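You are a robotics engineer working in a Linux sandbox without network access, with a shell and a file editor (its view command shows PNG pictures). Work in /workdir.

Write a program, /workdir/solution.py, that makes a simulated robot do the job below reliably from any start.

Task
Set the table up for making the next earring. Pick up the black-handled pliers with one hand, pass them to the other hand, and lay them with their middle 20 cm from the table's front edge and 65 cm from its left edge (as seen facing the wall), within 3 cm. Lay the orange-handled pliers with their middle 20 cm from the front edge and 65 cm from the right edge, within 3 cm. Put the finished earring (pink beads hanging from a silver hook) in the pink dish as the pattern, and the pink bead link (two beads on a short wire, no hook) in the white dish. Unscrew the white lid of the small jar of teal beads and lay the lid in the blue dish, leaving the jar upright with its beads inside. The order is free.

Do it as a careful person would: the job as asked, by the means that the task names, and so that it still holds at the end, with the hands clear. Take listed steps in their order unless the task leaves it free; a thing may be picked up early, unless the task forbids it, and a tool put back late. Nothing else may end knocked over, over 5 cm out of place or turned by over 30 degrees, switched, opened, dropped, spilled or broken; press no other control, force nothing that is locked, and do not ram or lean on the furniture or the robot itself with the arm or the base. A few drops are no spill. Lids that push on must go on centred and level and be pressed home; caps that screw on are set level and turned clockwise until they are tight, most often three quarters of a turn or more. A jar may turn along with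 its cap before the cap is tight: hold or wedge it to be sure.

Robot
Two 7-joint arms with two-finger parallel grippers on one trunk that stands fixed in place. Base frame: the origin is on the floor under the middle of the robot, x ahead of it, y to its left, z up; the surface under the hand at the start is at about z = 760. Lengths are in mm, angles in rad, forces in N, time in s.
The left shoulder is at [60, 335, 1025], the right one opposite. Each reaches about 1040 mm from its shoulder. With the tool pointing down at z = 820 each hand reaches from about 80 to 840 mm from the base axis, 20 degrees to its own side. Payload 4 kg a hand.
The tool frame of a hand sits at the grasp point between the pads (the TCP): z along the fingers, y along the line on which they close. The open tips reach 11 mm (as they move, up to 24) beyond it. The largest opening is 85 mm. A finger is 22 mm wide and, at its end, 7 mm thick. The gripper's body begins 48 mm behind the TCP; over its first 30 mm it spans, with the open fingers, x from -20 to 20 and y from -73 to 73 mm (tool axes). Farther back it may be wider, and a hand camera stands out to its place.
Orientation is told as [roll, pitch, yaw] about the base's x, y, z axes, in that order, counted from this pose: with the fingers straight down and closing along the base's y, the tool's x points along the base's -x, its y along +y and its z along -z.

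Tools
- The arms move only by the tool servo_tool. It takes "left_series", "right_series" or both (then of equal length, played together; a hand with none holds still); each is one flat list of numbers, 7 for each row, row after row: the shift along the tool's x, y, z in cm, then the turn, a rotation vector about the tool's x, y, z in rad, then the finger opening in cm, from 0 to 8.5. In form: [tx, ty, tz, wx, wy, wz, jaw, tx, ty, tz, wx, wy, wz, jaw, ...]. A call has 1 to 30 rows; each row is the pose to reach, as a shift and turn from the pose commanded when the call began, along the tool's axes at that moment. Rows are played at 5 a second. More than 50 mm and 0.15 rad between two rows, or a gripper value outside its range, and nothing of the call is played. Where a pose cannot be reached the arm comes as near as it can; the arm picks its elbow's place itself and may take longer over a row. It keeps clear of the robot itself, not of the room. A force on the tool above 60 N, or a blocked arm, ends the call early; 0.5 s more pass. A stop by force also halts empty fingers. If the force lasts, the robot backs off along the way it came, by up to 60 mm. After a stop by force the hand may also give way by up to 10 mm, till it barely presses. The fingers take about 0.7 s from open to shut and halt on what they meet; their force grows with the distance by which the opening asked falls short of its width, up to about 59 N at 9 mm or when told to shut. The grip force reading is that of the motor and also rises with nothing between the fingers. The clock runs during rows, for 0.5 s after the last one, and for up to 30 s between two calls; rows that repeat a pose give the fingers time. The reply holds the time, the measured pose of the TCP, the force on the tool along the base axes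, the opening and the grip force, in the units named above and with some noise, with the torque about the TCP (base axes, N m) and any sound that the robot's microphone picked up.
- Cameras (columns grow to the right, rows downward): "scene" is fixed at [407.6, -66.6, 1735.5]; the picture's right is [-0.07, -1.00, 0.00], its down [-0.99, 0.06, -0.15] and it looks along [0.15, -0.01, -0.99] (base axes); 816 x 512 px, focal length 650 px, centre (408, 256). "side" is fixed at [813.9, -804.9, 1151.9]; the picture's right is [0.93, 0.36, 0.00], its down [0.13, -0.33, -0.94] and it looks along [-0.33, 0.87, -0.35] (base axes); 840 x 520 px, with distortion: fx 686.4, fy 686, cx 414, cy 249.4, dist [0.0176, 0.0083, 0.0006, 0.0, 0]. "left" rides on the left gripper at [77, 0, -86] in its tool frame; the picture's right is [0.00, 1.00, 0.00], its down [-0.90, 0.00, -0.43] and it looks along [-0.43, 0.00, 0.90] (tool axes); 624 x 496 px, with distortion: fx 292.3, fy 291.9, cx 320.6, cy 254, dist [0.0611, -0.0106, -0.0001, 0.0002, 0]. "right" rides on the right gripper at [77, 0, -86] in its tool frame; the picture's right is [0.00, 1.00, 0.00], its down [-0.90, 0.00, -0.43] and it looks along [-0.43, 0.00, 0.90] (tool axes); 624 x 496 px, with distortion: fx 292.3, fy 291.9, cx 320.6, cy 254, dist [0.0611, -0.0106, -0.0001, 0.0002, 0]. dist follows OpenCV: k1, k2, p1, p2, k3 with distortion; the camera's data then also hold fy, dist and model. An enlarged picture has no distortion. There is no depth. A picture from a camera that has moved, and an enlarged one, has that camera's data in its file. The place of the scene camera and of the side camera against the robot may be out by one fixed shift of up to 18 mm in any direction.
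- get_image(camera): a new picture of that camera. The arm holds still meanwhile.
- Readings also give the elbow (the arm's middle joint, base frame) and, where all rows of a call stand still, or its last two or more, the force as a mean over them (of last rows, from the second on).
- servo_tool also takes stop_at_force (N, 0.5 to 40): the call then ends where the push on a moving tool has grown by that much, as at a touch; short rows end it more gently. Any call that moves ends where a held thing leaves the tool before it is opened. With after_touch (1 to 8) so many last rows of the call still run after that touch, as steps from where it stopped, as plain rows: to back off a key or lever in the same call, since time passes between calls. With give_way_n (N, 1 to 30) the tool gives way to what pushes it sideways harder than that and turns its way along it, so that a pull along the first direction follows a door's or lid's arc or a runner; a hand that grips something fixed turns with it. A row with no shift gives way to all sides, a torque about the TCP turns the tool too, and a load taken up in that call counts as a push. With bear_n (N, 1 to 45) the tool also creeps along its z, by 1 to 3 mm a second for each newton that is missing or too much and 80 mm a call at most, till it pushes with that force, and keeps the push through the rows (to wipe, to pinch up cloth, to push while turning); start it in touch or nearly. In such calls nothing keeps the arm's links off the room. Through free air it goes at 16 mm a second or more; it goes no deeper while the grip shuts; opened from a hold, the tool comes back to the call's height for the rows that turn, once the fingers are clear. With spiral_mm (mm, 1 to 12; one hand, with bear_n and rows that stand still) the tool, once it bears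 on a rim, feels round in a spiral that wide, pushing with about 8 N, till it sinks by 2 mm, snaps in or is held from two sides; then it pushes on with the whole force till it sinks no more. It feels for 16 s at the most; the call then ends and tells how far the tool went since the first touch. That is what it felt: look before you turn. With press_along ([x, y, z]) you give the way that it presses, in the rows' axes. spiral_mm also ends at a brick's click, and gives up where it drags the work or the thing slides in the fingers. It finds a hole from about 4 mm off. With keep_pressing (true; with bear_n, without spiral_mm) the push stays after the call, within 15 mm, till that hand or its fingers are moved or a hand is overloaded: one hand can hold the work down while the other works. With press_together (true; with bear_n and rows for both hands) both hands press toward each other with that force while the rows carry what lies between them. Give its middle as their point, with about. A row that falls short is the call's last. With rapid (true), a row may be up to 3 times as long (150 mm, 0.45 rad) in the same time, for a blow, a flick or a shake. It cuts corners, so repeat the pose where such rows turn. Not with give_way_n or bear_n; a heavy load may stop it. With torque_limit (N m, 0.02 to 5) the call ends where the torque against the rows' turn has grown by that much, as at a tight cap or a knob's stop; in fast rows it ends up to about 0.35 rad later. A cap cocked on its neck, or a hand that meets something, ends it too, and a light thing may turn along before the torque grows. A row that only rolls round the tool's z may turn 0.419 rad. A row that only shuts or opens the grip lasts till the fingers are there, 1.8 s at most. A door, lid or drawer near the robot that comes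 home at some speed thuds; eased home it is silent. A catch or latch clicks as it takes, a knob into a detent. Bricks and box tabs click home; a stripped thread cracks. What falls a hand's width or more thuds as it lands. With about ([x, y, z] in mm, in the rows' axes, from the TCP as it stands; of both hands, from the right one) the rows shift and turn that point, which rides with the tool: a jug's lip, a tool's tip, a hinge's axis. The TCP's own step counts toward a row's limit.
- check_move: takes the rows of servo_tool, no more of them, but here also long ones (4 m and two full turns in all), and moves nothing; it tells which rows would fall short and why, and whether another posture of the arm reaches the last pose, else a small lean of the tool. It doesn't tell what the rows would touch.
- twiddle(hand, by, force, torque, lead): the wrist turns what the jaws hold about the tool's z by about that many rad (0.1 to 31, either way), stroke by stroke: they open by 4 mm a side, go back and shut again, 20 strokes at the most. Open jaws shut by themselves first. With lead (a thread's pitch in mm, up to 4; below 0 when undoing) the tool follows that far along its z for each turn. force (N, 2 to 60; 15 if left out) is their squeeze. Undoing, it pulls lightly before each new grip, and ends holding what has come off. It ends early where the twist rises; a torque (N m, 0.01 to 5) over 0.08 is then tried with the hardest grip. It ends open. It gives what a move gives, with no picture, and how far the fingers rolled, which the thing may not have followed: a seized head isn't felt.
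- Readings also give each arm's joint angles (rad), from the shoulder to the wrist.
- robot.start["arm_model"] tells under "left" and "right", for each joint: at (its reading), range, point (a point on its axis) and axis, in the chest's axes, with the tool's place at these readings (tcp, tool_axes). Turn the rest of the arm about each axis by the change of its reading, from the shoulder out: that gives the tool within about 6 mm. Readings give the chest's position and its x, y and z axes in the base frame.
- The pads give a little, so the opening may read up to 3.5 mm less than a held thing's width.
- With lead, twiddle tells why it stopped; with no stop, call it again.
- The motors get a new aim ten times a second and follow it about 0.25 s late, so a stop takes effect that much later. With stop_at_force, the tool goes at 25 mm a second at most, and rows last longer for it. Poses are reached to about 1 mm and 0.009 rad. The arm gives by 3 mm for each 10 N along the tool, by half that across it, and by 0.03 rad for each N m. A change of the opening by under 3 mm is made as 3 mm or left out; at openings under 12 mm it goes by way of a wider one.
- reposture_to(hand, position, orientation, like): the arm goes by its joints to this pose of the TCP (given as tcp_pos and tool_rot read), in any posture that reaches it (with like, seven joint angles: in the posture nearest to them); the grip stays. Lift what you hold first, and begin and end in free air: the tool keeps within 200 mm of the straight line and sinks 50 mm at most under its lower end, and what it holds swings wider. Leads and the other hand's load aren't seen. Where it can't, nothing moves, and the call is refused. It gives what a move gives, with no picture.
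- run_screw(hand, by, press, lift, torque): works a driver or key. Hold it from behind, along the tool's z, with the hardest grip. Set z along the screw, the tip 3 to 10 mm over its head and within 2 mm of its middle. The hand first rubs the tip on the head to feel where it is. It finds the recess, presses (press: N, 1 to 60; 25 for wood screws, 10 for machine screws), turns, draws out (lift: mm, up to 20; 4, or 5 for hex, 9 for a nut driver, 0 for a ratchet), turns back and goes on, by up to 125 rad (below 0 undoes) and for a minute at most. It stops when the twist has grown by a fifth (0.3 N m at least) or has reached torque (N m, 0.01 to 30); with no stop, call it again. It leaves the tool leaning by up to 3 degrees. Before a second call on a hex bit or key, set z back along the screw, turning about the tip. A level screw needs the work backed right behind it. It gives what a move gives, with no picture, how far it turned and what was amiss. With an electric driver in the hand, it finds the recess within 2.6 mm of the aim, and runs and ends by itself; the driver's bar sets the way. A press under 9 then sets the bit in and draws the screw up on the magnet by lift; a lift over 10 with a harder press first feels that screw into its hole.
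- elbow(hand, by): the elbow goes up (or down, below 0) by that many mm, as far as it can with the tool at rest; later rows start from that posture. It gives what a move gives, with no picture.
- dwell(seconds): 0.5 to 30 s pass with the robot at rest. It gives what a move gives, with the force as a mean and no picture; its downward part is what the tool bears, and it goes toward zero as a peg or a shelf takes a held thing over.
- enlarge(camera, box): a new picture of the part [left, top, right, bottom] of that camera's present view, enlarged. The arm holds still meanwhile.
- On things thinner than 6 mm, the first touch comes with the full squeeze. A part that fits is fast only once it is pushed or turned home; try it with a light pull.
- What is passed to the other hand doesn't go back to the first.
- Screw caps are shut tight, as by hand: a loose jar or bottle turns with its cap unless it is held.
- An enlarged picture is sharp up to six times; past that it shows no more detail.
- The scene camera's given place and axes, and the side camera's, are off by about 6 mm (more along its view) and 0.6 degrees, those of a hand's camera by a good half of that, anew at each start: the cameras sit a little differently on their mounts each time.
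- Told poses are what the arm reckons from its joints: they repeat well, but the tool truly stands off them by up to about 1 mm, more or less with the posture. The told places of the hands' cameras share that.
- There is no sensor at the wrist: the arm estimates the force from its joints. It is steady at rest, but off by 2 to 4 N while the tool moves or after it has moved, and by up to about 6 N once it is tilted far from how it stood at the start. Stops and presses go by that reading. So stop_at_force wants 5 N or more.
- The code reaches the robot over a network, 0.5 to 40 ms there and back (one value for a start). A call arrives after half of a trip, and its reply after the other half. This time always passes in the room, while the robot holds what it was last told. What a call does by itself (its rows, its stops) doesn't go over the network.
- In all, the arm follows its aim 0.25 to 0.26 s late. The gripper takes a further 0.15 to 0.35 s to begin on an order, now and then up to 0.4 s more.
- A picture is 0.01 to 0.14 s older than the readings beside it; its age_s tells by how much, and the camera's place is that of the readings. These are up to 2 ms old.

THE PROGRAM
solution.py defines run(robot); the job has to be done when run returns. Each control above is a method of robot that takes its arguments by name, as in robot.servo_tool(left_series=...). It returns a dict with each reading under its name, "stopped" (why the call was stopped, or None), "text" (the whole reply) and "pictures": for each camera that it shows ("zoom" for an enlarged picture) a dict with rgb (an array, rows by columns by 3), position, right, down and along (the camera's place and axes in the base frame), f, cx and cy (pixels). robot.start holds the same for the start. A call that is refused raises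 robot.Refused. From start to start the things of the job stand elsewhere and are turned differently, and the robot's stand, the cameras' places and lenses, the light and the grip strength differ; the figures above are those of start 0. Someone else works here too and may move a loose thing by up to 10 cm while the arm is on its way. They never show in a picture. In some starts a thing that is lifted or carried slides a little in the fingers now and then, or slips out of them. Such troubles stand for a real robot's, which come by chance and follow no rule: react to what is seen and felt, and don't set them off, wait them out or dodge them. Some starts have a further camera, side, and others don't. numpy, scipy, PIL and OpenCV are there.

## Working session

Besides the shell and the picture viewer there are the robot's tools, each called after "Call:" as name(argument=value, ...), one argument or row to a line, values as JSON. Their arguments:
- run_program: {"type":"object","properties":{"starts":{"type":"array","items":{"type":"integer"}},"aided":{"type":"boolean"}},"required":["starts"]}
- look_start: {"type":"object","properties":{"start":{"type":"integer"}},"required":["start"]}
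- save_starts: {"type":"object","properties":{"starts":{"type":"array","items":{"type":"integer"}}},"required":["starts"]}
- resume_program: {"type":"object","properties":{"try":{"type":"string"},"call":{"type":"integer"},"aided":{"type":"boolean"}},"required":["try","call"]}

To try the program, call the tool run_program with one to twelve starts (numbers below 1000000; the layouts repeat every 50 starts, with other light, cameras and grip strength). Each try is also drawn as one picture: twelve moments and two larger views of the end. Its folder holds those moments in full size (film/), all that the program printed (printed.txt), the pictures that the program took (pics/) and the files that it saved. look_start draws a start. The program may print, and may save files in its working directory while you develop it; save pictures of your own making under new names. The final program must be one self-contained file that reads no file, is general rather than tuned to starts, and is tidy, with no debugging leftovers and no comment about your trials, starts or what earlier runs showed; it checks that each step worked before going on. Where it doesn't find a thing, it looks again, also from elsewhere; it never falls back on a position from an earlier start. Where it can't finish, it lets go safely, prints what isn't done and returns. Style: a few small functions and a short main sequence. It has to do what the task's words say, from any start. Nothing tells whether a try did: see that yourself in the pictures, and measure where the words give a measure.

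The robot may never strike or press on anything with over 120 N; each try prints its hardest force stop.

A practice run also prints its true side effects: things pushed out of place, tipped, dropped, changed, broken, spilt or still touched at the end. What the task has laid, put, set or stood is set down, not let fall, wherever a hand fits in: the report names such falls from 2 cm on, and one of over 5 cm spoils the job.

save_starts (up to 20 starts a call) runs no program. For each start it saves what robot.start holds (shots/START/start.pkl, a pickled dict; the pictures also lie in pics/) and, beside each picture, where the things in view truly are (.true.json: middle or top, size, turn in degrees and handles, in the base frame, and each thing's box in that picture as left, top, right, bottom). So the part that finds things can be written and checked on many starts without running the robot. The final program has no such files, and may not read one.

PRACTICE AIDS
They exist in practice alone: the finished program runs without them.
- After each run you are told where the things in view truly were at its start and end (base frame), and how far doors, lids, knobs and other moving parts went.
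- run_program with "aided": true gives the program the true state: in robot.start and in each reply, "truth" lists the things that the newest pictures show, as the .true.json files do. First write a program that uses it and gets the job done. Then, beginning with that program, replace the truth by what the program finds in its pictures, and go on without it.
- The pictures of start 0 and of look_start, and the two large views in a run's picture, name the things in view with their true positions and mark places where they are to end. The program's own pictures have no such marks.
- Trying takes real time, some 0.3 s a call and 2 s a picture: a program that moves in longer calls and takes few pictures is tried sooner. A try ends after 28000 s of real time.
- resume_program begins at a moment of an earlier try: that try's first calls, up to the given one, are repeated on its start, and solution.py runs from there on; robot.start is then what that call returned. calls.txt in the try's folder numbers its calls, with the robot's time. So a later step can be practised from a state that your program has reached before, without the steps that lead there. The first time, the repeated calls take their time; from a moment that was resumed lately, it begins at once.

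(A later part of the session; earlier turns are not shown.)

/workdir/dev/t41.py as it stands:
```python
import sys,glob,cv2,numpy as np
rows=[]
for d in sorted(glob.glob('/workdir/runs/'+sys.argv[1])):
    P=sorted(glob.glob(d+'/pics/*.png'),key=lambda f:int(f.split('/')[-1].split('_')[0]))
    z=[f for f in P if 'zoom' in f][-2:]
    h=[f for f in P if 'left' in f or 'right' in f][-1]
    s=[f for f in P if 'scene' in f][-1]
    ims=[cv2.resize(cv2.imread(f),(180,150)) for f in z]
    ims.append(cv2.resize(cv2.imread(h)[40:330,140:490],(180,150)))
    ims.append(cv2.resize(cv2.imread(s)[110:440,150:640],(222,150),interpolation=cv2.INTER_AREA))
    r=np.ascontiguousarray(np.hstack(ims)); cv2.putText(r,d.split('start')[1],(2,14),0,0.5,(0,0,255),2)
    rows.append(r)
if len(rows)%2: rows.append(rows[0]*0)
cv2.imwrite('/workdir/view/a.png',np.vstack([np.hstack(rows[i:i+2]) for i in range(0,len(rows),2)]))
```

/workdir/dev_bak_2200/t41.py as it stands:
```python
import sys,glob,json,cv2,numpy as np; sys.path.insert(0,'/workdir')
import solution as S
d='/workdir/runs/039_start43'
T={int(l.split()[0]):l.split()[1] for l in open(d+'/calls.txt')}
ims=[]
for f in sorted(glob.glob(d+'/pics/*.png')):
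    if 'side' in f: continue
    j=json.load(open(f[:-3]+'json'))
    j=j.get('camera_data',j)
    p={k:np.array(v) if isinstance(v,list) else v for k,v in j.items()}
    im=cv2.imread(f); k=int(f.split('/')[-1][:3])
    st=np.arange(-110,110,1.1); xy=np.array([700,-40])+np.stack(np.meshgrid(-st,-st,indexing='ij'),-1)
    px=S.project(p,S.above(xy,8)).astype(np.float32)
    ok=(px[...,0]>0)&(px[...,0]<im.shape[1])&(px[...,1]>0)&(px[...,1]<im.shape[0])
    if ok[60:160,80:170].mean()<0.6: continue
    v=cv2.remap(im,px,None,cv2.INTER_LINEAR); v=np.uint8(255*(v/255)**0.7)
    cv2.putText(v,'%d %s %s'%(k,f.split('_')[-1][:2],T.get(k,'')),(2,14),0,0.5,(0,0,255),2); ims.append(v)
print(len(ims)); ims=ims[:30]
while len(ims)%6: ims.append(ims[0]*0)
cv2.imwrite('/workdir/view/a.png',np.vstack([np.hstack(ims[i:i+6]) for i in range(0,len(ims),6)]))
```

Call:
resume_program(
  try="051_start4325",
  call=1,
)

```text
start 4325: the program ran to its end; ended at 209 s after 133 calls; force stops 0; side effects: none; picture: runs/052_start4325/film.png
truly, at the start (base frame, mm): flat-nose pliers middle [789.0, -14.0, 765.0], turned -90.0 degrees; work table top [700.0, 50.0, 760.0], turned -90.0 degrees; round-nose pliers middle [630.0, -25.0, 766.0], turned -90.0 degrees; sorting dish middle [760.0, -210.0, 772.0], turned -90.0 degrees; bead link middle [744.0, 146.0, 763.0], turned 114.0 degrees; sorting dish middle [650.0, -200.0, 772.0], turned -90.0 degrees; teal bead jar middle [530.0, -190.0, 789.0], turned -90.0 degrees; sorting dish middle [390.0, 132.0, 772.0], turned 25.0 degrees; jar lid middle [530.0, -190.0, 815.0], turned -90.0 degrees; brass bangle middle [670.0, -370.0, 762.0], turned -90.0 degrees; steel bangle middle [700.0, -285.0, 762.0], turned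 -90.0 degrees; sponge middle [630.0, -480.0, 776.0]; round-nose pliers handle middle [604.0, -29.0, 766.0], turned to -0.0 degrees (shut 0.0, open 15.0); ear hook middle [670.0, 95.0, 761.0], turned -92.0 degrees; ear hook middle [670.0, 69.0, 761.0], turned -166.0 degrees; bead drop middle [713.0, -119.0, 763.0], turned to -101.7 degrees (shut -125.0, open 125.0)
truly, at the end (base frame, mm): flat-nose pliers middle [789.0, -14.0, 765.0], turned -90.0 degrees; work table top [700.0, 50.0, 760.0], turned -90.0 degrees; round-nose pliers middle [630.0, -25.0, 766.0], turned -90.0 degrees; sorting dish middle [760.0, -210.0, 772.0], turned -90.0 degrees; sorting dish middle [650.0, -200.0, 772.0], turned -90.0 degrees; teal bead jar middle [529.0, -188.0, 789.0], turned -88.0 degrees; sorting dish middle [391.0, 132.0, 772.0], turned 25.0 degrees; kitchen scale tare button middle [574.0, 615.0, 779.0], slid to -0.0 (shut 0.0, open 2.0); sponge middle [630.0, -480.0, 776.0]; water jug middle [680.0, -625.0, 832.0], turned -70.0 degrees; kitchen scale middle [660.0, 670.0, 769.0], turned -90.0 degrees; brass bangle middle [670.0, -370.0, 762.0], turned -90.0 degrees; steel bangle middle [700.0, -285.0, 762.0], turned -90.0 degrees
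truly, parts that move: round-nose pliers handle turns from 0 (shut) to 15 (open) degrees: -0 at the start, -0 to -0 on the way, -0 at the end; bead drop turns from -125 (shut) to 125 (open) degrees: -101.7 at the start, -101.7 to -101.7 on the way, -101.7 at the end; kitchen scale tare button slides from 0 (shut) to 2 (open) mm: -0 at the start, -0 to -0 on the way, -0 at the end; cleaner start key slides from 0 (shut) to 2 (open) mm: -0 at the start, -0 to -0 on the way, -0 at the end; cleaner time key slides from 0 (shut) to 2 (open) mm: -0 at the start, -0 to -0 on the way, -0 at the end; flat-nose pliers handle turns from 0 (shut) to 24 (open) degrees: -0 at the start, -0 to -0 on the way, -0 at the end
aside Seen(xy=array([578.36766743,  34.32329467]), yaw=np.float64(-0.2617993877991496), score=1.0) {'jar': 'open'}
done True Seen(xy=array([390.72584606, 131.72802912]), yaw=0.0, score=np.float32(0.63242143))
```

```bash
cd /workdir; cp solution_051.py.bak solution.py; cmp solution.py runs/051_start5040/solution.py && echo same; cd dev; python - <<'EOF'
import glob,cv2,numpy as np
P=sorted(glob.glob('/workdir/runs/052_start4325/pics/*left.png')+glob.glob('/workdir/runs/052_start4325/pics/*right.png'),key=lambda f:int(f.split('/')[-1].split('_')[0]))
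cv2.imwrite('/workdir/view/a.png',np.hstack([cv2.resize(cv2.imread(f),None,fx=.6,fy=.6) for f in (P[-5],P[-3],P[-1])]))
EOF
for s in 5029 5034 5036; do echo == $s; ls ../runs/051_start$s/pics | grep png | sed 's/.png//' | head -70 | tr '\n' ' '; echo; done
```

```text
same
== 5029
000_left 000_right 000_scene 000_side 011_left 015_left 016_zoom 017_zoom 020_right 023_right 024_zoom 025_zoom 029_scene 030_scene 034_left 035_zoom 039_left 040_zoom 055_left 070_right 071_right 072_zoom 076_scene 080_right 083_right 084_zoom 091_left 092_zoom 107_left 119_left 120_left 121_zoom 125_left 128_left 135_right 151_right 154_right 158_right 174_left 178_left 184_left 186_left 193_left 196_left 203_right 221_left 241_left 259_left 262_left 272_right 276_right 287_left 325_left 336_left 337_left 340_scene 343_right 344_right 345_zoom 348_right 349_right 350_zoom 353_right 356_right 364_right 378_right 381_right 390_right 402_right 414_right 
== 5034
000_left 000_right 000_scene 000_side 011_left 015_left 016_zoom 017_zoom 020_right 023_right 024_zoom 025_zoom 029_scene 030_scene 034_left 035_zoom 036_zoom 037_zoom 038_zoom 041_left 042_zoom 049_right 050_zoom 066_right 067_zoom 072_right 073_zoom 087_right 100_right 101_right 102_zoom 105_right 106_zoom 113_left 114_zoom 128_left 145_right 146_right 147_zoom 151_right 154_right 158_right 171_right 184_right 189_left 193_left 199_right 217_left 232_left 244_left 253_right 256_right 260_right 271_left 311_left 324_right 325_right 328_scene 331_right 332_right 333_zoom 336_right 337_right 338_zoom 341_right 346_left 352_right 353_right 356_scene 
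== 5036
000_left 000_right 000_scene 000_side 011_left 015_left 016_zoom 017_zoom 020_right 023_right 024_zoom 025_zoom 029_scene 030_scene 033_left 034_zoom 036_zoom 037_zoom 038_zoom 041_left 042_zoom 047_left 048_zoom 062_left 075_left 076_left 077_zoom 080_left 081_zoom 086_left 087_zoom 101_left 116_right 117_right 118_zoom 122_right 125_right 132_left 146_left 159_left 162_left 166_left 172_right 187_left 191_left 194_left 201_right 218_left 233_left 245_left 250_left 254_left 258_left 269_right 313_right 324_right 325_right 329_scene 332_right 333_right 334_zoom 337_right 338_right 339_zoom 342_right 347_left 352_left 353_left 358_scene 
```

View /workdir/view/a.png

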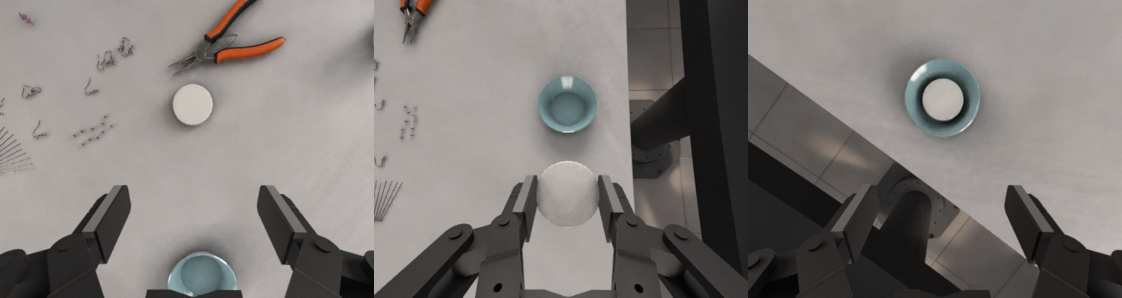

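Call:
run_program(
  starts=[5042,5043,5044,5045,5046,5048],
)

```text
start 5042: the program ran to its end; ended at 348 s after 281 calls; force stops 0; side effects: none; picture: runs/053_start5042/film.png
truly, at the start (base frame, mm): flat-nose pliers middle [839.0, 86.0, 765.0], turned -90.0 degrees; work table top [750.0, 150.0, 760.0], turned -90.0 degrees; round-nose pliers middle [666.0, 70.0, 766.0], turned -90.0 degrees; sorting dish middle [810.0, -110.0, 772.0], turned -90.0 degrees; bead link middle [794.0, 246.0, 763.0], turned 114.0 degrees; sorting dish middle [605.0, -280.0, 772.0], turned -166.0 degrees; teal bead jar middle [580.0, -90.0, 789.0], turned -90.0 degrees; sorting dish middle [461.0, 96.0, 772.0], turned 107.0 degrees; jar lid middle [580.0, -90.0, 815.0], turned -90.0 degrees; round-nose pliers handle middle [640.0, 66.0, 766.0], turned to -0.0 degrees (shut 0.0, open 15.0); sponge middle [680.0, -380.0, 776.0]; brass bangle middle [720.0, -270.0, 762.0], turned -90.0 degrees; bead drop middle [738.0, 114.0, 763.0], turned to -101.7 degrees (shut -125.0, open 125.0); steel bangle middle [750.0, -185.0, 762.0], turned -90.0 degrees; water jug middle [730.0, -525.0, 832.0], turned -70.0 degrees; flat-nose pliers handle middle [834.0, 125.0, 764.0], turned to -0.0 degrees (shut 0.0, open 24.0)
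truly, at the end (base frame, mm): flat-nose pliers middle [552.0, 262.0, 765.0], turned 65.0 degrees; work table top [750.0, 150.0, 760.0], turned -90.0 degrees; round-nose pliers middle [556.0, 46.0, 766.0], turned -104.0 degrees; sorting dish middle [810.0, -110.0, 772.0], turned -90.0 degrees; bead link middle [603.0, -284.0, 767.0], turned 54.0 degrees; sorting dish middle [605.0, -280.0, 772.0], turned -166.0 degrees; teal bead jar middle [580.0, -91.0, 789.0], turned -90.0 degrees; sorting dish middle [459.0, 95.0, 772.0], turned 107.0 degrees; kitchen scale tare button middle [624.0, 715.0, 779.0], slid to -0.0 (shut 0.0, open 2.0); water jug middle [730.0, -525.0, 832.0], turned -70.0 degrees; sponge middle [680.0, -380.0, 776.0]; kitchen scale middle [710.0, 770.0, 769.0], turned -90.0 degrees; brass bangle middle [720.0, -270.0, 762.0], turned -90.0 degrees
truly, parts that move: round-nose pliers handle turns from 0 (shut) to 15 (open) degrees: -0 at the start, -0 to -0 on the way, -0 at the end; bead drop turns from -125 (shut) to 125 (open) degrees: -101.7 at the start, -125 to -101.7 on the way, -124.5 at the end; flat-nose pliers handle turns from 0 (shut) to 24 (open) degrees: -0 at the start, -0 to -0 on the way, -0 at the end; kitchen scale tare button slides from 0 (shut) to 2 (open) mm: -0 at the start, -0 to -0 on the way, -0 at the end; cleaner start key slides from 0 (shut) to 2 (open) mm: -0 at the start, -0 to -0 on the way, -0 at the end; hook eye turns from 0 (shut) to 70 (open) degrees: -0 at the start, -0 to -0 on the way, -0 at the end; pin end turns from 0 (shut) to 85 (open) degrees: 0 at the start, 0 to 0 on the way, 0 at the end; pin end turns from 0 (shut) to 85 (open) degrees: 0 at the start, 0 to 0 on the way, 0 at the end

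start 5043: the program ran to its end; ended at 431 s after 324 calls; force stops 0; side effects: none; picture: runs/053_start5043/film.png
truly, at the start (base frame, mm): flat-nose pliers middle [689.0, 36.0, 765.0], turned -90.0 degrees; work table top [600.0, 100.0, 760.0], turned -90.0 degrees; round-nose pliers middle [564.0, -3.0, 766.0], turned -90.0 degrees; sorting dish middle [660.0, -160.0, 772.0], turned -90.0 degrees; bead link middle [644.0, 196.0, 763.0], turned 114.0 degrees; sorting dish middle [335.0, -140.0, 772.0], turned 117.0 degrees; teal bead jar middle [430.0, -140.0, 789.0], turned -90.0 degrees; sorting dish middle [402.0, 248.0, 772.0], turned -152.0 degrees; jar lid middle [430.0, -140.0, 815.0], turned -90.0 degrees; steel bangle middle [600.0, -235.0, 762.0], turned -90.0 degrees; brass bangle middle [570.0, -320.0, 762.0], turned -90.0 degrees; round-nose pliers handle middle [538.0, -7.0, 766.0], turned to -0.0 degrees (shut 0.0, open 15.0); sponge middle [530.0, -430.0, 776.0]; flat-nose pliers handle middle [684.0, 75.0, 764.0], turned to -0.0 degrees (shut 0.0, open 24.0); gift box lid middle [720.0, -260.0, 781.0], turned -90.0 degrees
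truly, at the end (base frame, mm): flat-nose pliers middle [390.0, 193.0, 765.0], turned 156.0 degrees; work table top [600.0, 100.0, 760.0], turned -90.0 degrees; round-nose pliers middle [409.0, 0.0, 766.0], turned -73.0 degrees; sorting dish middle [660.0, -160.0, 772.0], turned -90.0 degrees; bead link middle [335.0, -140.0, 767.0], turned 28.0 degrees; sorting dish middle [335.0, -140.0, 772.0], turned 117.0 degrees; teal bead jar middle [430.0, -137.0, 789.0], turned -75.0 degrees; sorting dish middle [411.0, 272.0, 772.0], turned -150.0 degrees; water jug middle [580.0, -575.0, 832.0], turned -70.0 degrees; kitchen scale tare button middle [474.0, 665.0, 779.0], slid to -0.0 (shut 0.0, open 2.0); sponge middle [530.0, -430.0, 776.0]; kitchen scale middle [560.0, 720.0, 769.0], turned -90.0 degrees; brass bangle middle [570.0, -320.0, 762.0], turned -90.0 degrees; head pin middle [518.0, 314.0, 761.0], turned 160.0 degrees; cleaner start key middle [736.0, -466.0, 802.0], slid to -0.0 (shut 0.0, open 2.0); head pin middle [522.0, 314.0, 761.0], turned 164.0 degrees
truly, parts that move: round-nose pliers handle turns from 0 (shut) to 15 (open) degrees: -0 at the start, -0 to -0 on the way, -0 at the end; flat-nose pliers handle turns from 0 (shut) to 24 (open) degrees: -0 at the start, -0 to -0 on the way, -0 at the end; kitchen scale tare button slides from 0 (shut) to 2 (open) mm: -0 at the start, -0 to -0 on the way, -0 at the end; cleaner start key slides from 0 (shut) to 2 (open) mm: -0 at the start, -0 to -0 on the way, -0 at the end; cleaner time key slides from 0 (shut) to 2 (open) mm: -0 at the start, -0 to -0 on the way, -0 at the end; pin end turns from 0 (shut) to 85 (open) degrees: -0 at the start, -0 to -0 on the way, -0 at the end; bead drop turns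 from -125 (shut) to 125 (open) degrees: -101.7 at the start, -101.7 to 7.2 on the way, 7.2 at the end; phone side button slides from 0 (shut) to 1 (open) mm: -0 at the start, -0 to -0 on the way, -0 at the end

start 5044: the program ran to its end; ended at 419 s after 297 calls; force stops 0; side effects: none; picture: runs/053_start5044/film.png
truly, at the start (base frame, mm): flat-nose pliers middle [789.0, 36.0, 765.0], turned -90.0 degrees; work table top [700.0, 100.0, 760.0], turned -90.0 degrees; round-nose pliers middle [683.0, -7.0, 766.0], turned -90.0 degrees; bead earring middle [586.0, 291.0, 761.0], turned 174.0 degrees; sorting dish middle [760.0, -160.0, 772.0], turned -90.0 degrees; bead link middle [744.0, 196.0, 763.0], turned 114.0 degrees; sorting dish middle [565.0, -230.0, 772.0], turned -36.0 degrees; teal bead jar middle [530.0, -140.0, 789.0], turned -90.0 degrees; sorting dish middle [507.0, 106.0, 772.0], turned -38.0 degrees; jar lid middle [530.0, -140.0, 815.0], turned -90.0 degrees; bead drop middle [599.0, 297.0, 763.0], turned to -101.7 degrees (shut -125.0, open 125.0); ear hook middle [643.0, 255.0, 761.0], turned -35.0 degrees; head pin middle [618.0, 314.0, 761.0], turned 160.0 degrees; head pin middle [622.0, 314.0, 761.0], turned 164.0 degrees; head pin middle [626.0, 313.0, 761.0], turned 169.0 degrees; ear hook middle [655.0, 176.0, 761.0], turned -29.0 degrees
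truly, at the end (base frame, mm): flat-nose pliers middle [503.0, 218.0, 765.0], turned 97.0 degrees; work table top [700.0, 100.0, 760.0], turned -90.0 degrees; round-nose pliers middle [504.0, -7.0, 766.0], turned -133.0 degrees; bead earring middle [743.0, -160.0, 767.0], turned 169.0 degrees; sorting dish middle [760.0, -160.0, 772.0], turned -90.0 degrees; bead link middle [565.0, -229.0, 767.0], turned 47.0 degrees; sorting dish middle [565.0, -230.0, 772.0], turned -36.0 degrees; teal bead jar middle [530.0, -139.0, 789.0], turned -90.0 degrees; sorting dish middle [506.0, 105.0, 772.0], turned -39.0 degrees; kitchen scale tare button middle [574.0, 665.0, 779.0], slid to -0.0 (shut 0.0, open 2.0); sponge middle [630.0, -430.0, 776.0]; water jug middle [680.0, -575.0, 832.0], turned -70.0 degrees; kitchen scale middle [660.0, 720.0, 769.0], turned -90.0 degrees; brass bangle middle [670.0, -320.0, 762.0], turned -90.0 degrees; head pin middle [618.0, 314.0, 761.0], turned 160.0 degrees; head pin middle [622.0, 314.0, 761.0], turned 164.0 degrees
truly, parts that move: bead drop turns from -125 (shut) to 125 (open) degrees: -101.7 at the start, -125 to -99.8 on the way, -120.9 at the end; kitchen scale tare button slides from 0 (shut) to 2 (open) mm: -0 at the start, -0 to -0 on the way, -0 at the end; round-nose pliers handle turns from 0 (shut) to 15 (open) degrees: -0 at the start, -0 to -0 on the way, -0 at the end; cleaner start key slides from 0 (shut) to 2 (open) mm: -0 at the start, -0 to -0 on the way, -0 at the end; pin end turns from 0 (shut) to 85 (open) degrees: -0 at the start, -0 to -0 on the way, -0 at the end; pin end turns from 0 (shut) to 85 (open) degrees: -0 at the start, -0 to -0 on the way, -0 at the end; pin end turns from 0 (shut) to 85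 (open) degrees: -0 at the start, -0 to -0 on the way, -0 at the end; pin end turns from 0 (shut) to 85 (open) degrees: -0 at the start, -0 to -0 on the way, -0 at the end

start 5045: the program ran to its end; ended at 389 s after 287 calls; force stops 0; side effects: none; picture: runs/053_start5045/film.png
truly, at the start (base frame, mm): flat-nose pliers middle [739.0, -14.0, 765.0], turned -90.0 degrees; work table top [650.0, 50.0, 760.0], turned -90.0 degrees; round-nose pliers middle [644.0, -54.0, 766.0], turned -90.0 degrees; bead earring middle [680.0, -135.0, 761.0], turned -52.0 degrees; sorting dish middle [710.0, -210.0, 772.0], turned -90.0 degrees; bead link middle [694.0, 146.0, 763.0], turned 114.0 degrees; sorting dish middle [600.0, -200.0, 772.0], turned -90.0 degrees; teal bead jar middle [480.0, -190.0, 789.0], turned -90.0 degrees; sorting dish middle [468.0, 275.0, 772.0], turned 77.0 degrees; ear hook middle [605.0, 126.0, 761.0], turned -29.0 degrees; ear hook middle [621.0, 100.0, 761.0], turned -5.0 degrees; ear hook middle [620.0, 95.0, 761.0], turned -92.0 degrees; jar lid middle [480.0, -190.0, 815.0], turned -90.0 degrees; sponge middle [580.0, -480.0, 776.0]; ear hook middle [621.0, 69.0, 761.0], turned 9.0 degrees; brass bangle middle [620.0, -370.0, 762.0], turned -90.0 degrees
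truly, at the end (base frame, mm): flat-nose pliers middle [453.0, 161.0, 765.0], turned 66.0 degrees; work table top [650.0, 50.0, 760.0], turned -90.0 degrees; round-nose pliers middle [448.0, -46.0, 766.0], turned 22.0 degrees; bead earring middle [712.0, -201.0, 765.0], turned 30.0 degrees; sorting dish middle [710.0, -210.0, 772.0], turned -90.0 degrees; bead link middle [603.0, -199.0, 767.0], turned 32.0 degrees; sorting dish middle [600.0, -200.0, 772.0], turned -90.0 degrees; teal bead jar middle [479.0, -190.0, 789.0], turned -90.0 degrees; sorting dish middle [468.0, 274.0, 772.0], turned 78.0 degrees; sponge middle [580.0, -480.0, 776.0]; water jug middle [630.0, -625.0, 832.0], turned -70.0 degrees; brass bangle middle [620.0, -370.0, 762.0], turned -90.0 degrees; steel bangle middle [650.0, -285.0, 762.0], turned -90.0 degrees; jar lid middle [465.0, 271.0, 770.0], turned -26.0 degrees; cleaner time key middle [786.0, -444.0, 802.0], slid to -0.0 (shut 0.0, open 2.0); cleaner start key middle [786.0, -516.0, 802.0], slid to -0.0 (shut 0.0, open 2.0)
truly, parts that move: cleaner time key slides from 0 (shut) to 2 (open) mm: -0 at the start, -0 to -0 on the way, -0 at the end; kitchen scale tare button slides from 0 (shut) to 2 (open) mm: -0 at the start, -0 to -0 on the way, -0 at the end; cleaner start key slides from 0 (shut) to 2 (open) mm: -0 at the start, -0 to -0 on the way, -0 at the end; bead drop turns from -125 (shut) to 125 (open) degrees: -101.7 at the start, -125 to -100.2 on the way, -124.7 at the end; round-nose pliers handle turns from 0 (shut) to 15 (open) degrees: -0 at the start, -0 to -0 on the way, -0 at the end; pin end turns from 0 (shut) to 85 (open) degrees: -0 at the start, -0 to -0 on the way, -0 at the end; flat-nose pliers handle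 turns from 0 (shut) to 24 (open) degrees: -0 at the start, -0 to -0 on the way, -0 at the end

start 5046: the program ran to its end; ended at 407 s after 314 calls; force stops 0; side effects: none; picture: runs/053_start5046/film.png
truly, at the start (base frame, mm): flat-nose pliers middle [739.0, 36.0, 765.0], turned -90.0 degrees; work table top [650.0, 100.0, 760.0], turned -90.0 degrees; round-nose pliers middle [557.0, -1.0, 766.0], turned -90.0 degrees; bead earring middle [815.0, 140.0, 761.0], turned 109.0 degrees; sorting dish middle [710.0, -160.0, 772.0], turned -90.0 degrees; bead link middle [694.0, 196.0, 763.0], turned 114.0 degrees; sorting dish middle [582.0, -120.0, 772.0], turned -3.0 degrees; teal bead jar middle [480.0, -140.0, 789.0], turned -90.0 degrees; sorting dish middle [284.0, 174.0, 772.0], turned -1.0 degrees; jar lid middle [480.0, -140.0, 815.0], turned -90.0 degrees; brass bangle middle [620.0, -320.0, 762.0], turned -90.0 degrees; steel bangle middle [650.0, -235.0, 762.0], turned -90.0 degrees; sponge middle [580.0, -430.0, 776.0]; round-nose pliers handle middle [532.0, -5.0, 766.0], turned to -0.0 degrees (shut 0.0, open 15.0); gift box lid middle [770.0, -260.0, 781.0], turned -90.0 degrees; ear hook middle [592.0, 255.0, 761.0], turned -35.0 degrees
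truly, at the end (base frame, mm): flat-nose pliers middle [450.0, 207.0, 765.0], turned 82.0 degrees; work table top [650.0, 100.0, 760.0], turned -90.0 degrees; round-nose pliers middle [457.0, -2.0, 766.0], turned -103.0 degrees; bead earring middle [699.0, -164.0, 765.0], turned 162.0 degrees; sorting dish middle [710.0, -160.0, 772.0], turned -90.0 degrees; bead link middle [582.0, -121.0, 767.0], turned 43.0 degrees; sorting dish middle [582.0, -120.0, 772.0], turned -3.0 degrees; teal bead jar middle [477.0, -138.0, 789.0], turned -90.0 degrees; sorting dish middle [284.0, 175.0, 772.0], turned -1.0 degrees; water jug middle [630.0, -575.0, 832.0], turned -70.0 degrees; sponge middle [580.0, -430.0, 776.0]; brass bangle middle [620.0, -320.0, 762.0], turned -90.0 degrees; head pin middle [568.0, 314.0, 761.0], turned 160.0 degrees; head pin middle [572.0, 314.0, 761.0], turned 164.0 degrees; head pin middle [576.0, 313.0, 761.0], turned 169.0 degrees; head pin middle [581.0, 314.0, 761.0], turned 174.0 degrees
truly, parts that move: round-nose pliers handle turns from 0 (shut) to 15 (open) degrees: -0 at the start, -0 to -0 on the way, -0 at the end; kitchen scale tare button slides from 0 (shut) to 2 (open) mm: -0 at the start, -0 to -0 on the way, -0 at the end; cleaner start key slides from 0 (shut) to 2 (open) mm: -0 at the start, -0 to -0 on the way, -0 at the end; flat-nose pliers handle turns from 0 (shut) to 24 (open) degrees: -0 at the start, -0 to -0 on the way, -0 at the end; bead drop turns from -125 (shut) to 125 (open) degrees: -101.7 at the start, -125 to -101.7 on the way, -124.3 at the end; pin end turns from 0 (shut) to 85 (open) degrees: -0 at the start, -0 to -0 on the way, -0 at the end

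start 5048: the program ran to its end; ended at 429 s after 328 calls; force stops 0; side effects: none; picture: runs/053_start5048/film.png
truly, at the start (base frame, mm): flat-nose pliers middle [839.0, -14.0, 765.0], turned -90.0 degrees; work table top [750.0, 50.0, 760.0], turned -90.0 degrees; round-nose pliers middle [692.0, -54.0, 766.0], turned -90.0 degrees; bead earring middle [943.0, 49.0, 761.0], turned -92.0 degrees; sorting dish middle [810.0, -210.0, 772.0], turned -90.0 degrees; bead link middle [794.0, 146.0, 763.0], turned 114.0 degrees; sorting dish middle [572.0, -321.0, 772.0], turned -14.0 degrees; teal bead jar middle [580.0, -190.0, 789.0], turned -90.0 degrees; sorting dish middle [417.0, 163.0, 772.0], turned 66.0 degrees; jar lid middle [580.0, -190.0, 815.0], turned -90.0 degrees; round-nose pliers handle middle [666.0, -58.0, 766.0], turned to -0.0 degrees (shut 0.0, open 15.0); brass bangle middle [720.0, -370.0, 762.0], turned -90.0 degrees; steel bangle middle [750.0, -285.0, 762.0], turned -90.0 degrees; ear hook middle [705.0, 126.0, 761.0], turned -29.0 degrees; sponge middle [680.0, -480.0, 776.0]; ear hook middle [693.0, 205.0, 761.0], turned -35.0 degrees
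truly, at the end (base frame, mm): flat-nose pliers middle [557.0, 161.0, 765.0], turned 51.0 degrees; work table top [750.0, 50.0, 760.0], turned -90.0 degrees; round-nose pliers middle [557.0, -52.0, 766.0], turned -87.0 degrees; bead earring middle [805.0, -210.0, 765.0], turned -158.0 degrees; sorting dish middle [810.0, -210.0, 772.0], turned -90.0 degrees; bead link middle [568.0, -325.0, 767.0], turned 64.0 degrees; sorting dish middle [572.0, -321.0, 772.0], turned -14.0 degrees; teal bead jar middle [579.0, -187.0, 789.0], turned -75.0 degrees; sorting dish middle [418.0, 163.0, 772.0], turned 66.0 degrees; sponge middle [680.0, -480.0, 776.0]; water jug middle [730.0, -625.0, 832.0], turned -70.0 degrees; brass bangle middle [720.0, -370.0, 762.0], turned -90.0 degrees
truly, parts that move: round-nose pliers handle turns from 0 (shut) to 15 (open) degrees: -0 at the start, -0 to -0 on the way, -0 at the end; kitchen scale tare button slides from 0 (shut) to 2 (open) mm: -0 at the start, -0 to -0 on the way, -0 at the end; cleaner start key slides from 0 (shut) to 2 (open) mm: -0 at the start, -0 to -0 on the way, -0 at the end; flat-nose pliers handle turns from 0 (shut) to 24 (open) degrees: -0 at the start, -0 to -0 on the way, -0 at the end; bead drop turns from -125 (shut) to 125 (open) degrees: -101.7 at the start, -101.7 to -7.2 on the way, -10.2 at the end; pin end turns from 0 (shut) to 85 (open) degrees: 0 at the start, 0 to 0 on the way, 0 at the end; pin end turns from 0 (shut) to 85 (open) degrees: 0 at the start, 0 to 0 on the way, 0 at the end
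Interrupted: the fingers closed on nothing
```

```bash
cd /workdir/dev; cmp ../solution.py ../runs/053_start5048/solution.py && echo same; python t41.py "053*"; python - <<'EOF'
import numpy as np, cv2, glob
R={5042:((750,150),(552,262),(556,46)),5043:((600,100),(390,193),(409,0)),5044:((700,100),(503,218),(504,-7)),5045:((650,50),(453,161),(448,-46)),5046:((650,100),(450,207),(457,-2)),5048:((750,50),(557,161),(557,-52))}
for k,(T,b,o) in R.items():
    T=np.array(T); print(k, round(np.linalg.norm(b-(T+[-200,100])),1), round(np.linalg.norm(o-(T+[-200,-100])),1))
L=[('5029','070_right'),('5029','080_right'),('5029','084_zoom'),('5029','364_right'),('5029','378_right'),('5029','390_right'),('5034','050_zoom'),('5034','066_right'),('5034','073_zoom'),('5036','122_right'),('5036','125_right'),('5036','132_left'),('5029','151_right'),('5029','158_right'),('5029','174_left'),('5029','356_right'),('5029','402_right'),('5036','146_left')]
ims=[]
for s,f in L:
    im=cv2.resize(cv2.imread(f'/workdir/runs/051_start{s}/pics/{f}.png'),(262,208),interpolation=cv2.INTER_AREA); cv2.putText(im,s+' '+f,(2,14),0,0.5,(0,0,255),2); ims.append(im)
cv2.imwrite('/workdir/view/b.png',np.vstack([np.hstack(ims[i:i+6]) for i in range(0,18,6)]))
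EOF
grep -n "#" ../solution.py | grep -v "^[0-9]*:# ---" | cut -c1-150
```

```text
same
5042 12.2 7.2
5043 12.2 9.0
5044 18.2 8.1
5045 11.4 4.5
5046 7.0 7.3
5048 13.0 7.3
19:# The wall cabinet overhangs the table from this far behind the front edge, at this height.
418:# Pliers lie with the pivot at the origin and the nose along x; `handle` is the left one's centre line,
419:# and `middles` are the middle of the whole tool and that of the half that carries the pivot.
427:# The earring's hook from its hinge, which is 8 mm from the middle of the two beads.
614:    # A hook may reach over to the link, so only the pair that it fits best is the earring.
634:# Places to search, from the table's left and front edges: a grid, then a wider one between its points.
746:        # The camera's told place strays a little from the hand's, and it is the hand that has to meet things.
797:            # Glare on the glass can hide the beads, so it also counts where an earlier view put the jar.
892:# A way to hold a thing: the pads' lowest corner in the thing's own frame, the hand's heading against the
893:# thing's yaw, its tilt, the width between the pads, and the opening with which the hand comes and goes.
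895:# A hand with such a hold, with the thing at `xy`, turned by `yaw` and `lift` over the table.
1097:# Each step first looks whether its part of the job stands done and says so; if not, it makes one try.
1099:# The pliers go within SLACK of their goal; a dish nearer to it than DISH_CLEARANCE is slid, by LEEWAY at most.
1363:    # Fingertips that reach down to the lid's rim stay higher, or they would wedge in the dish as they open.
1439:        # A hard step waits till the others have cleared the table round it. Later rounds also check
1440:        # that all still stands and mend what doesn't, till nothing moves during one.
```

View /workdir/view/a.png

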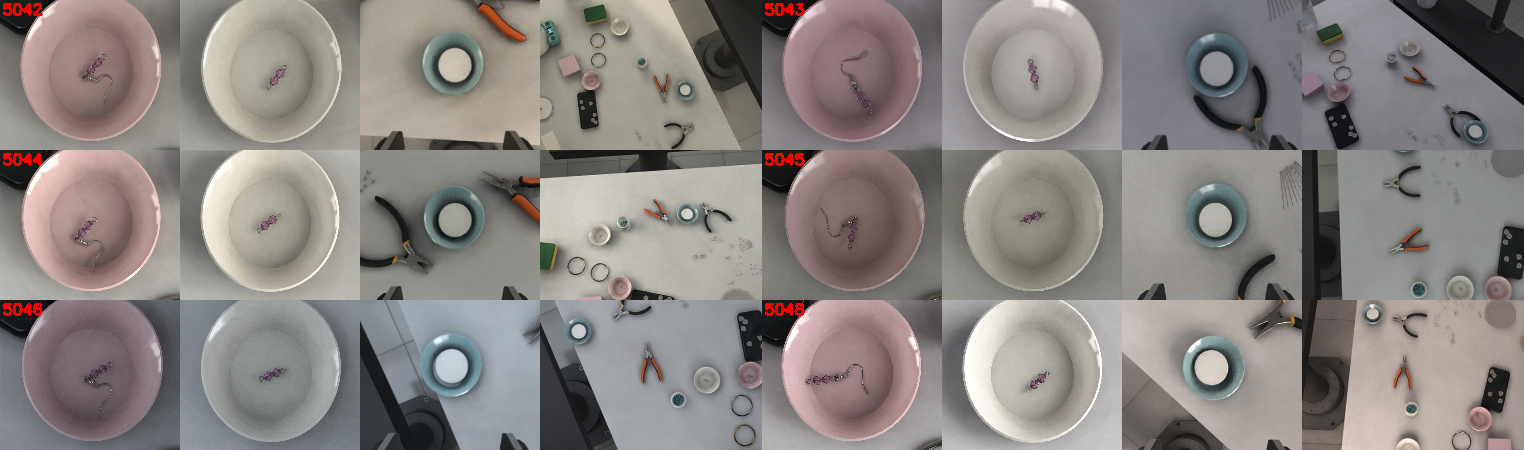

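View /workdir/view/b.png

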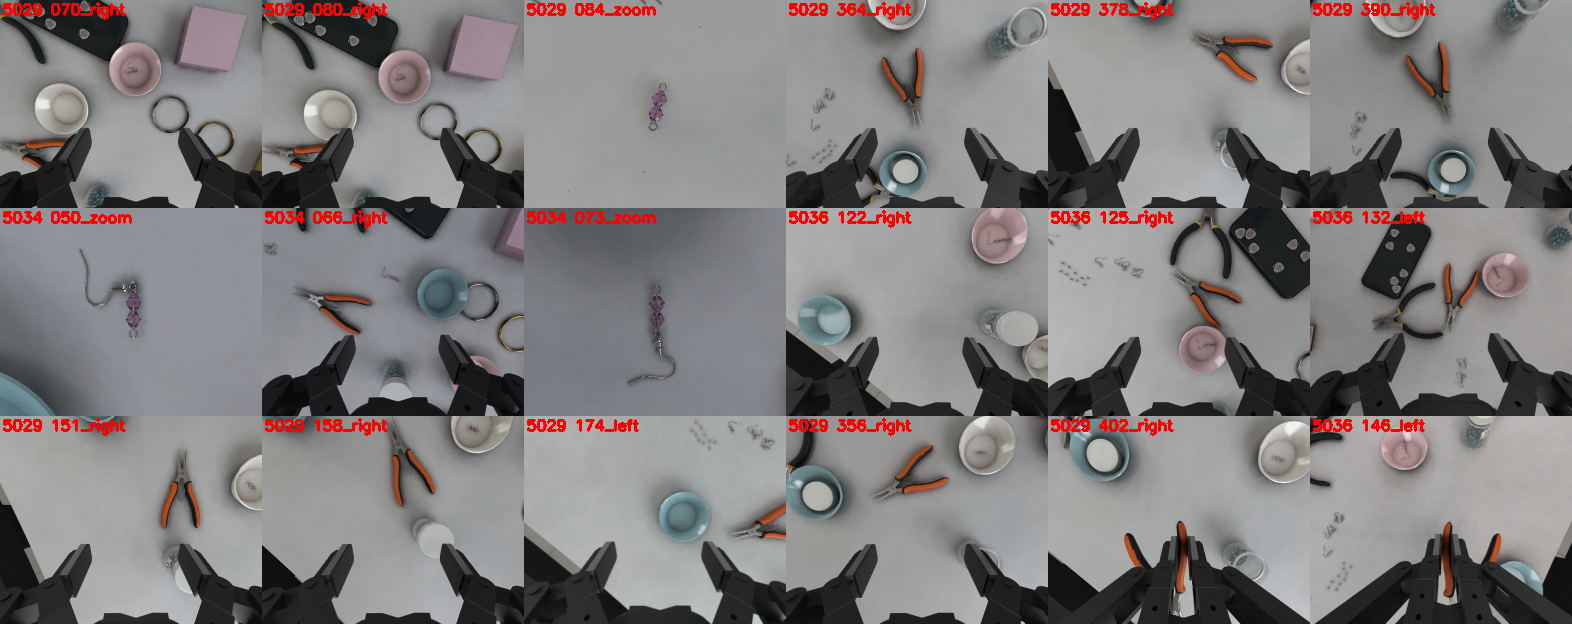

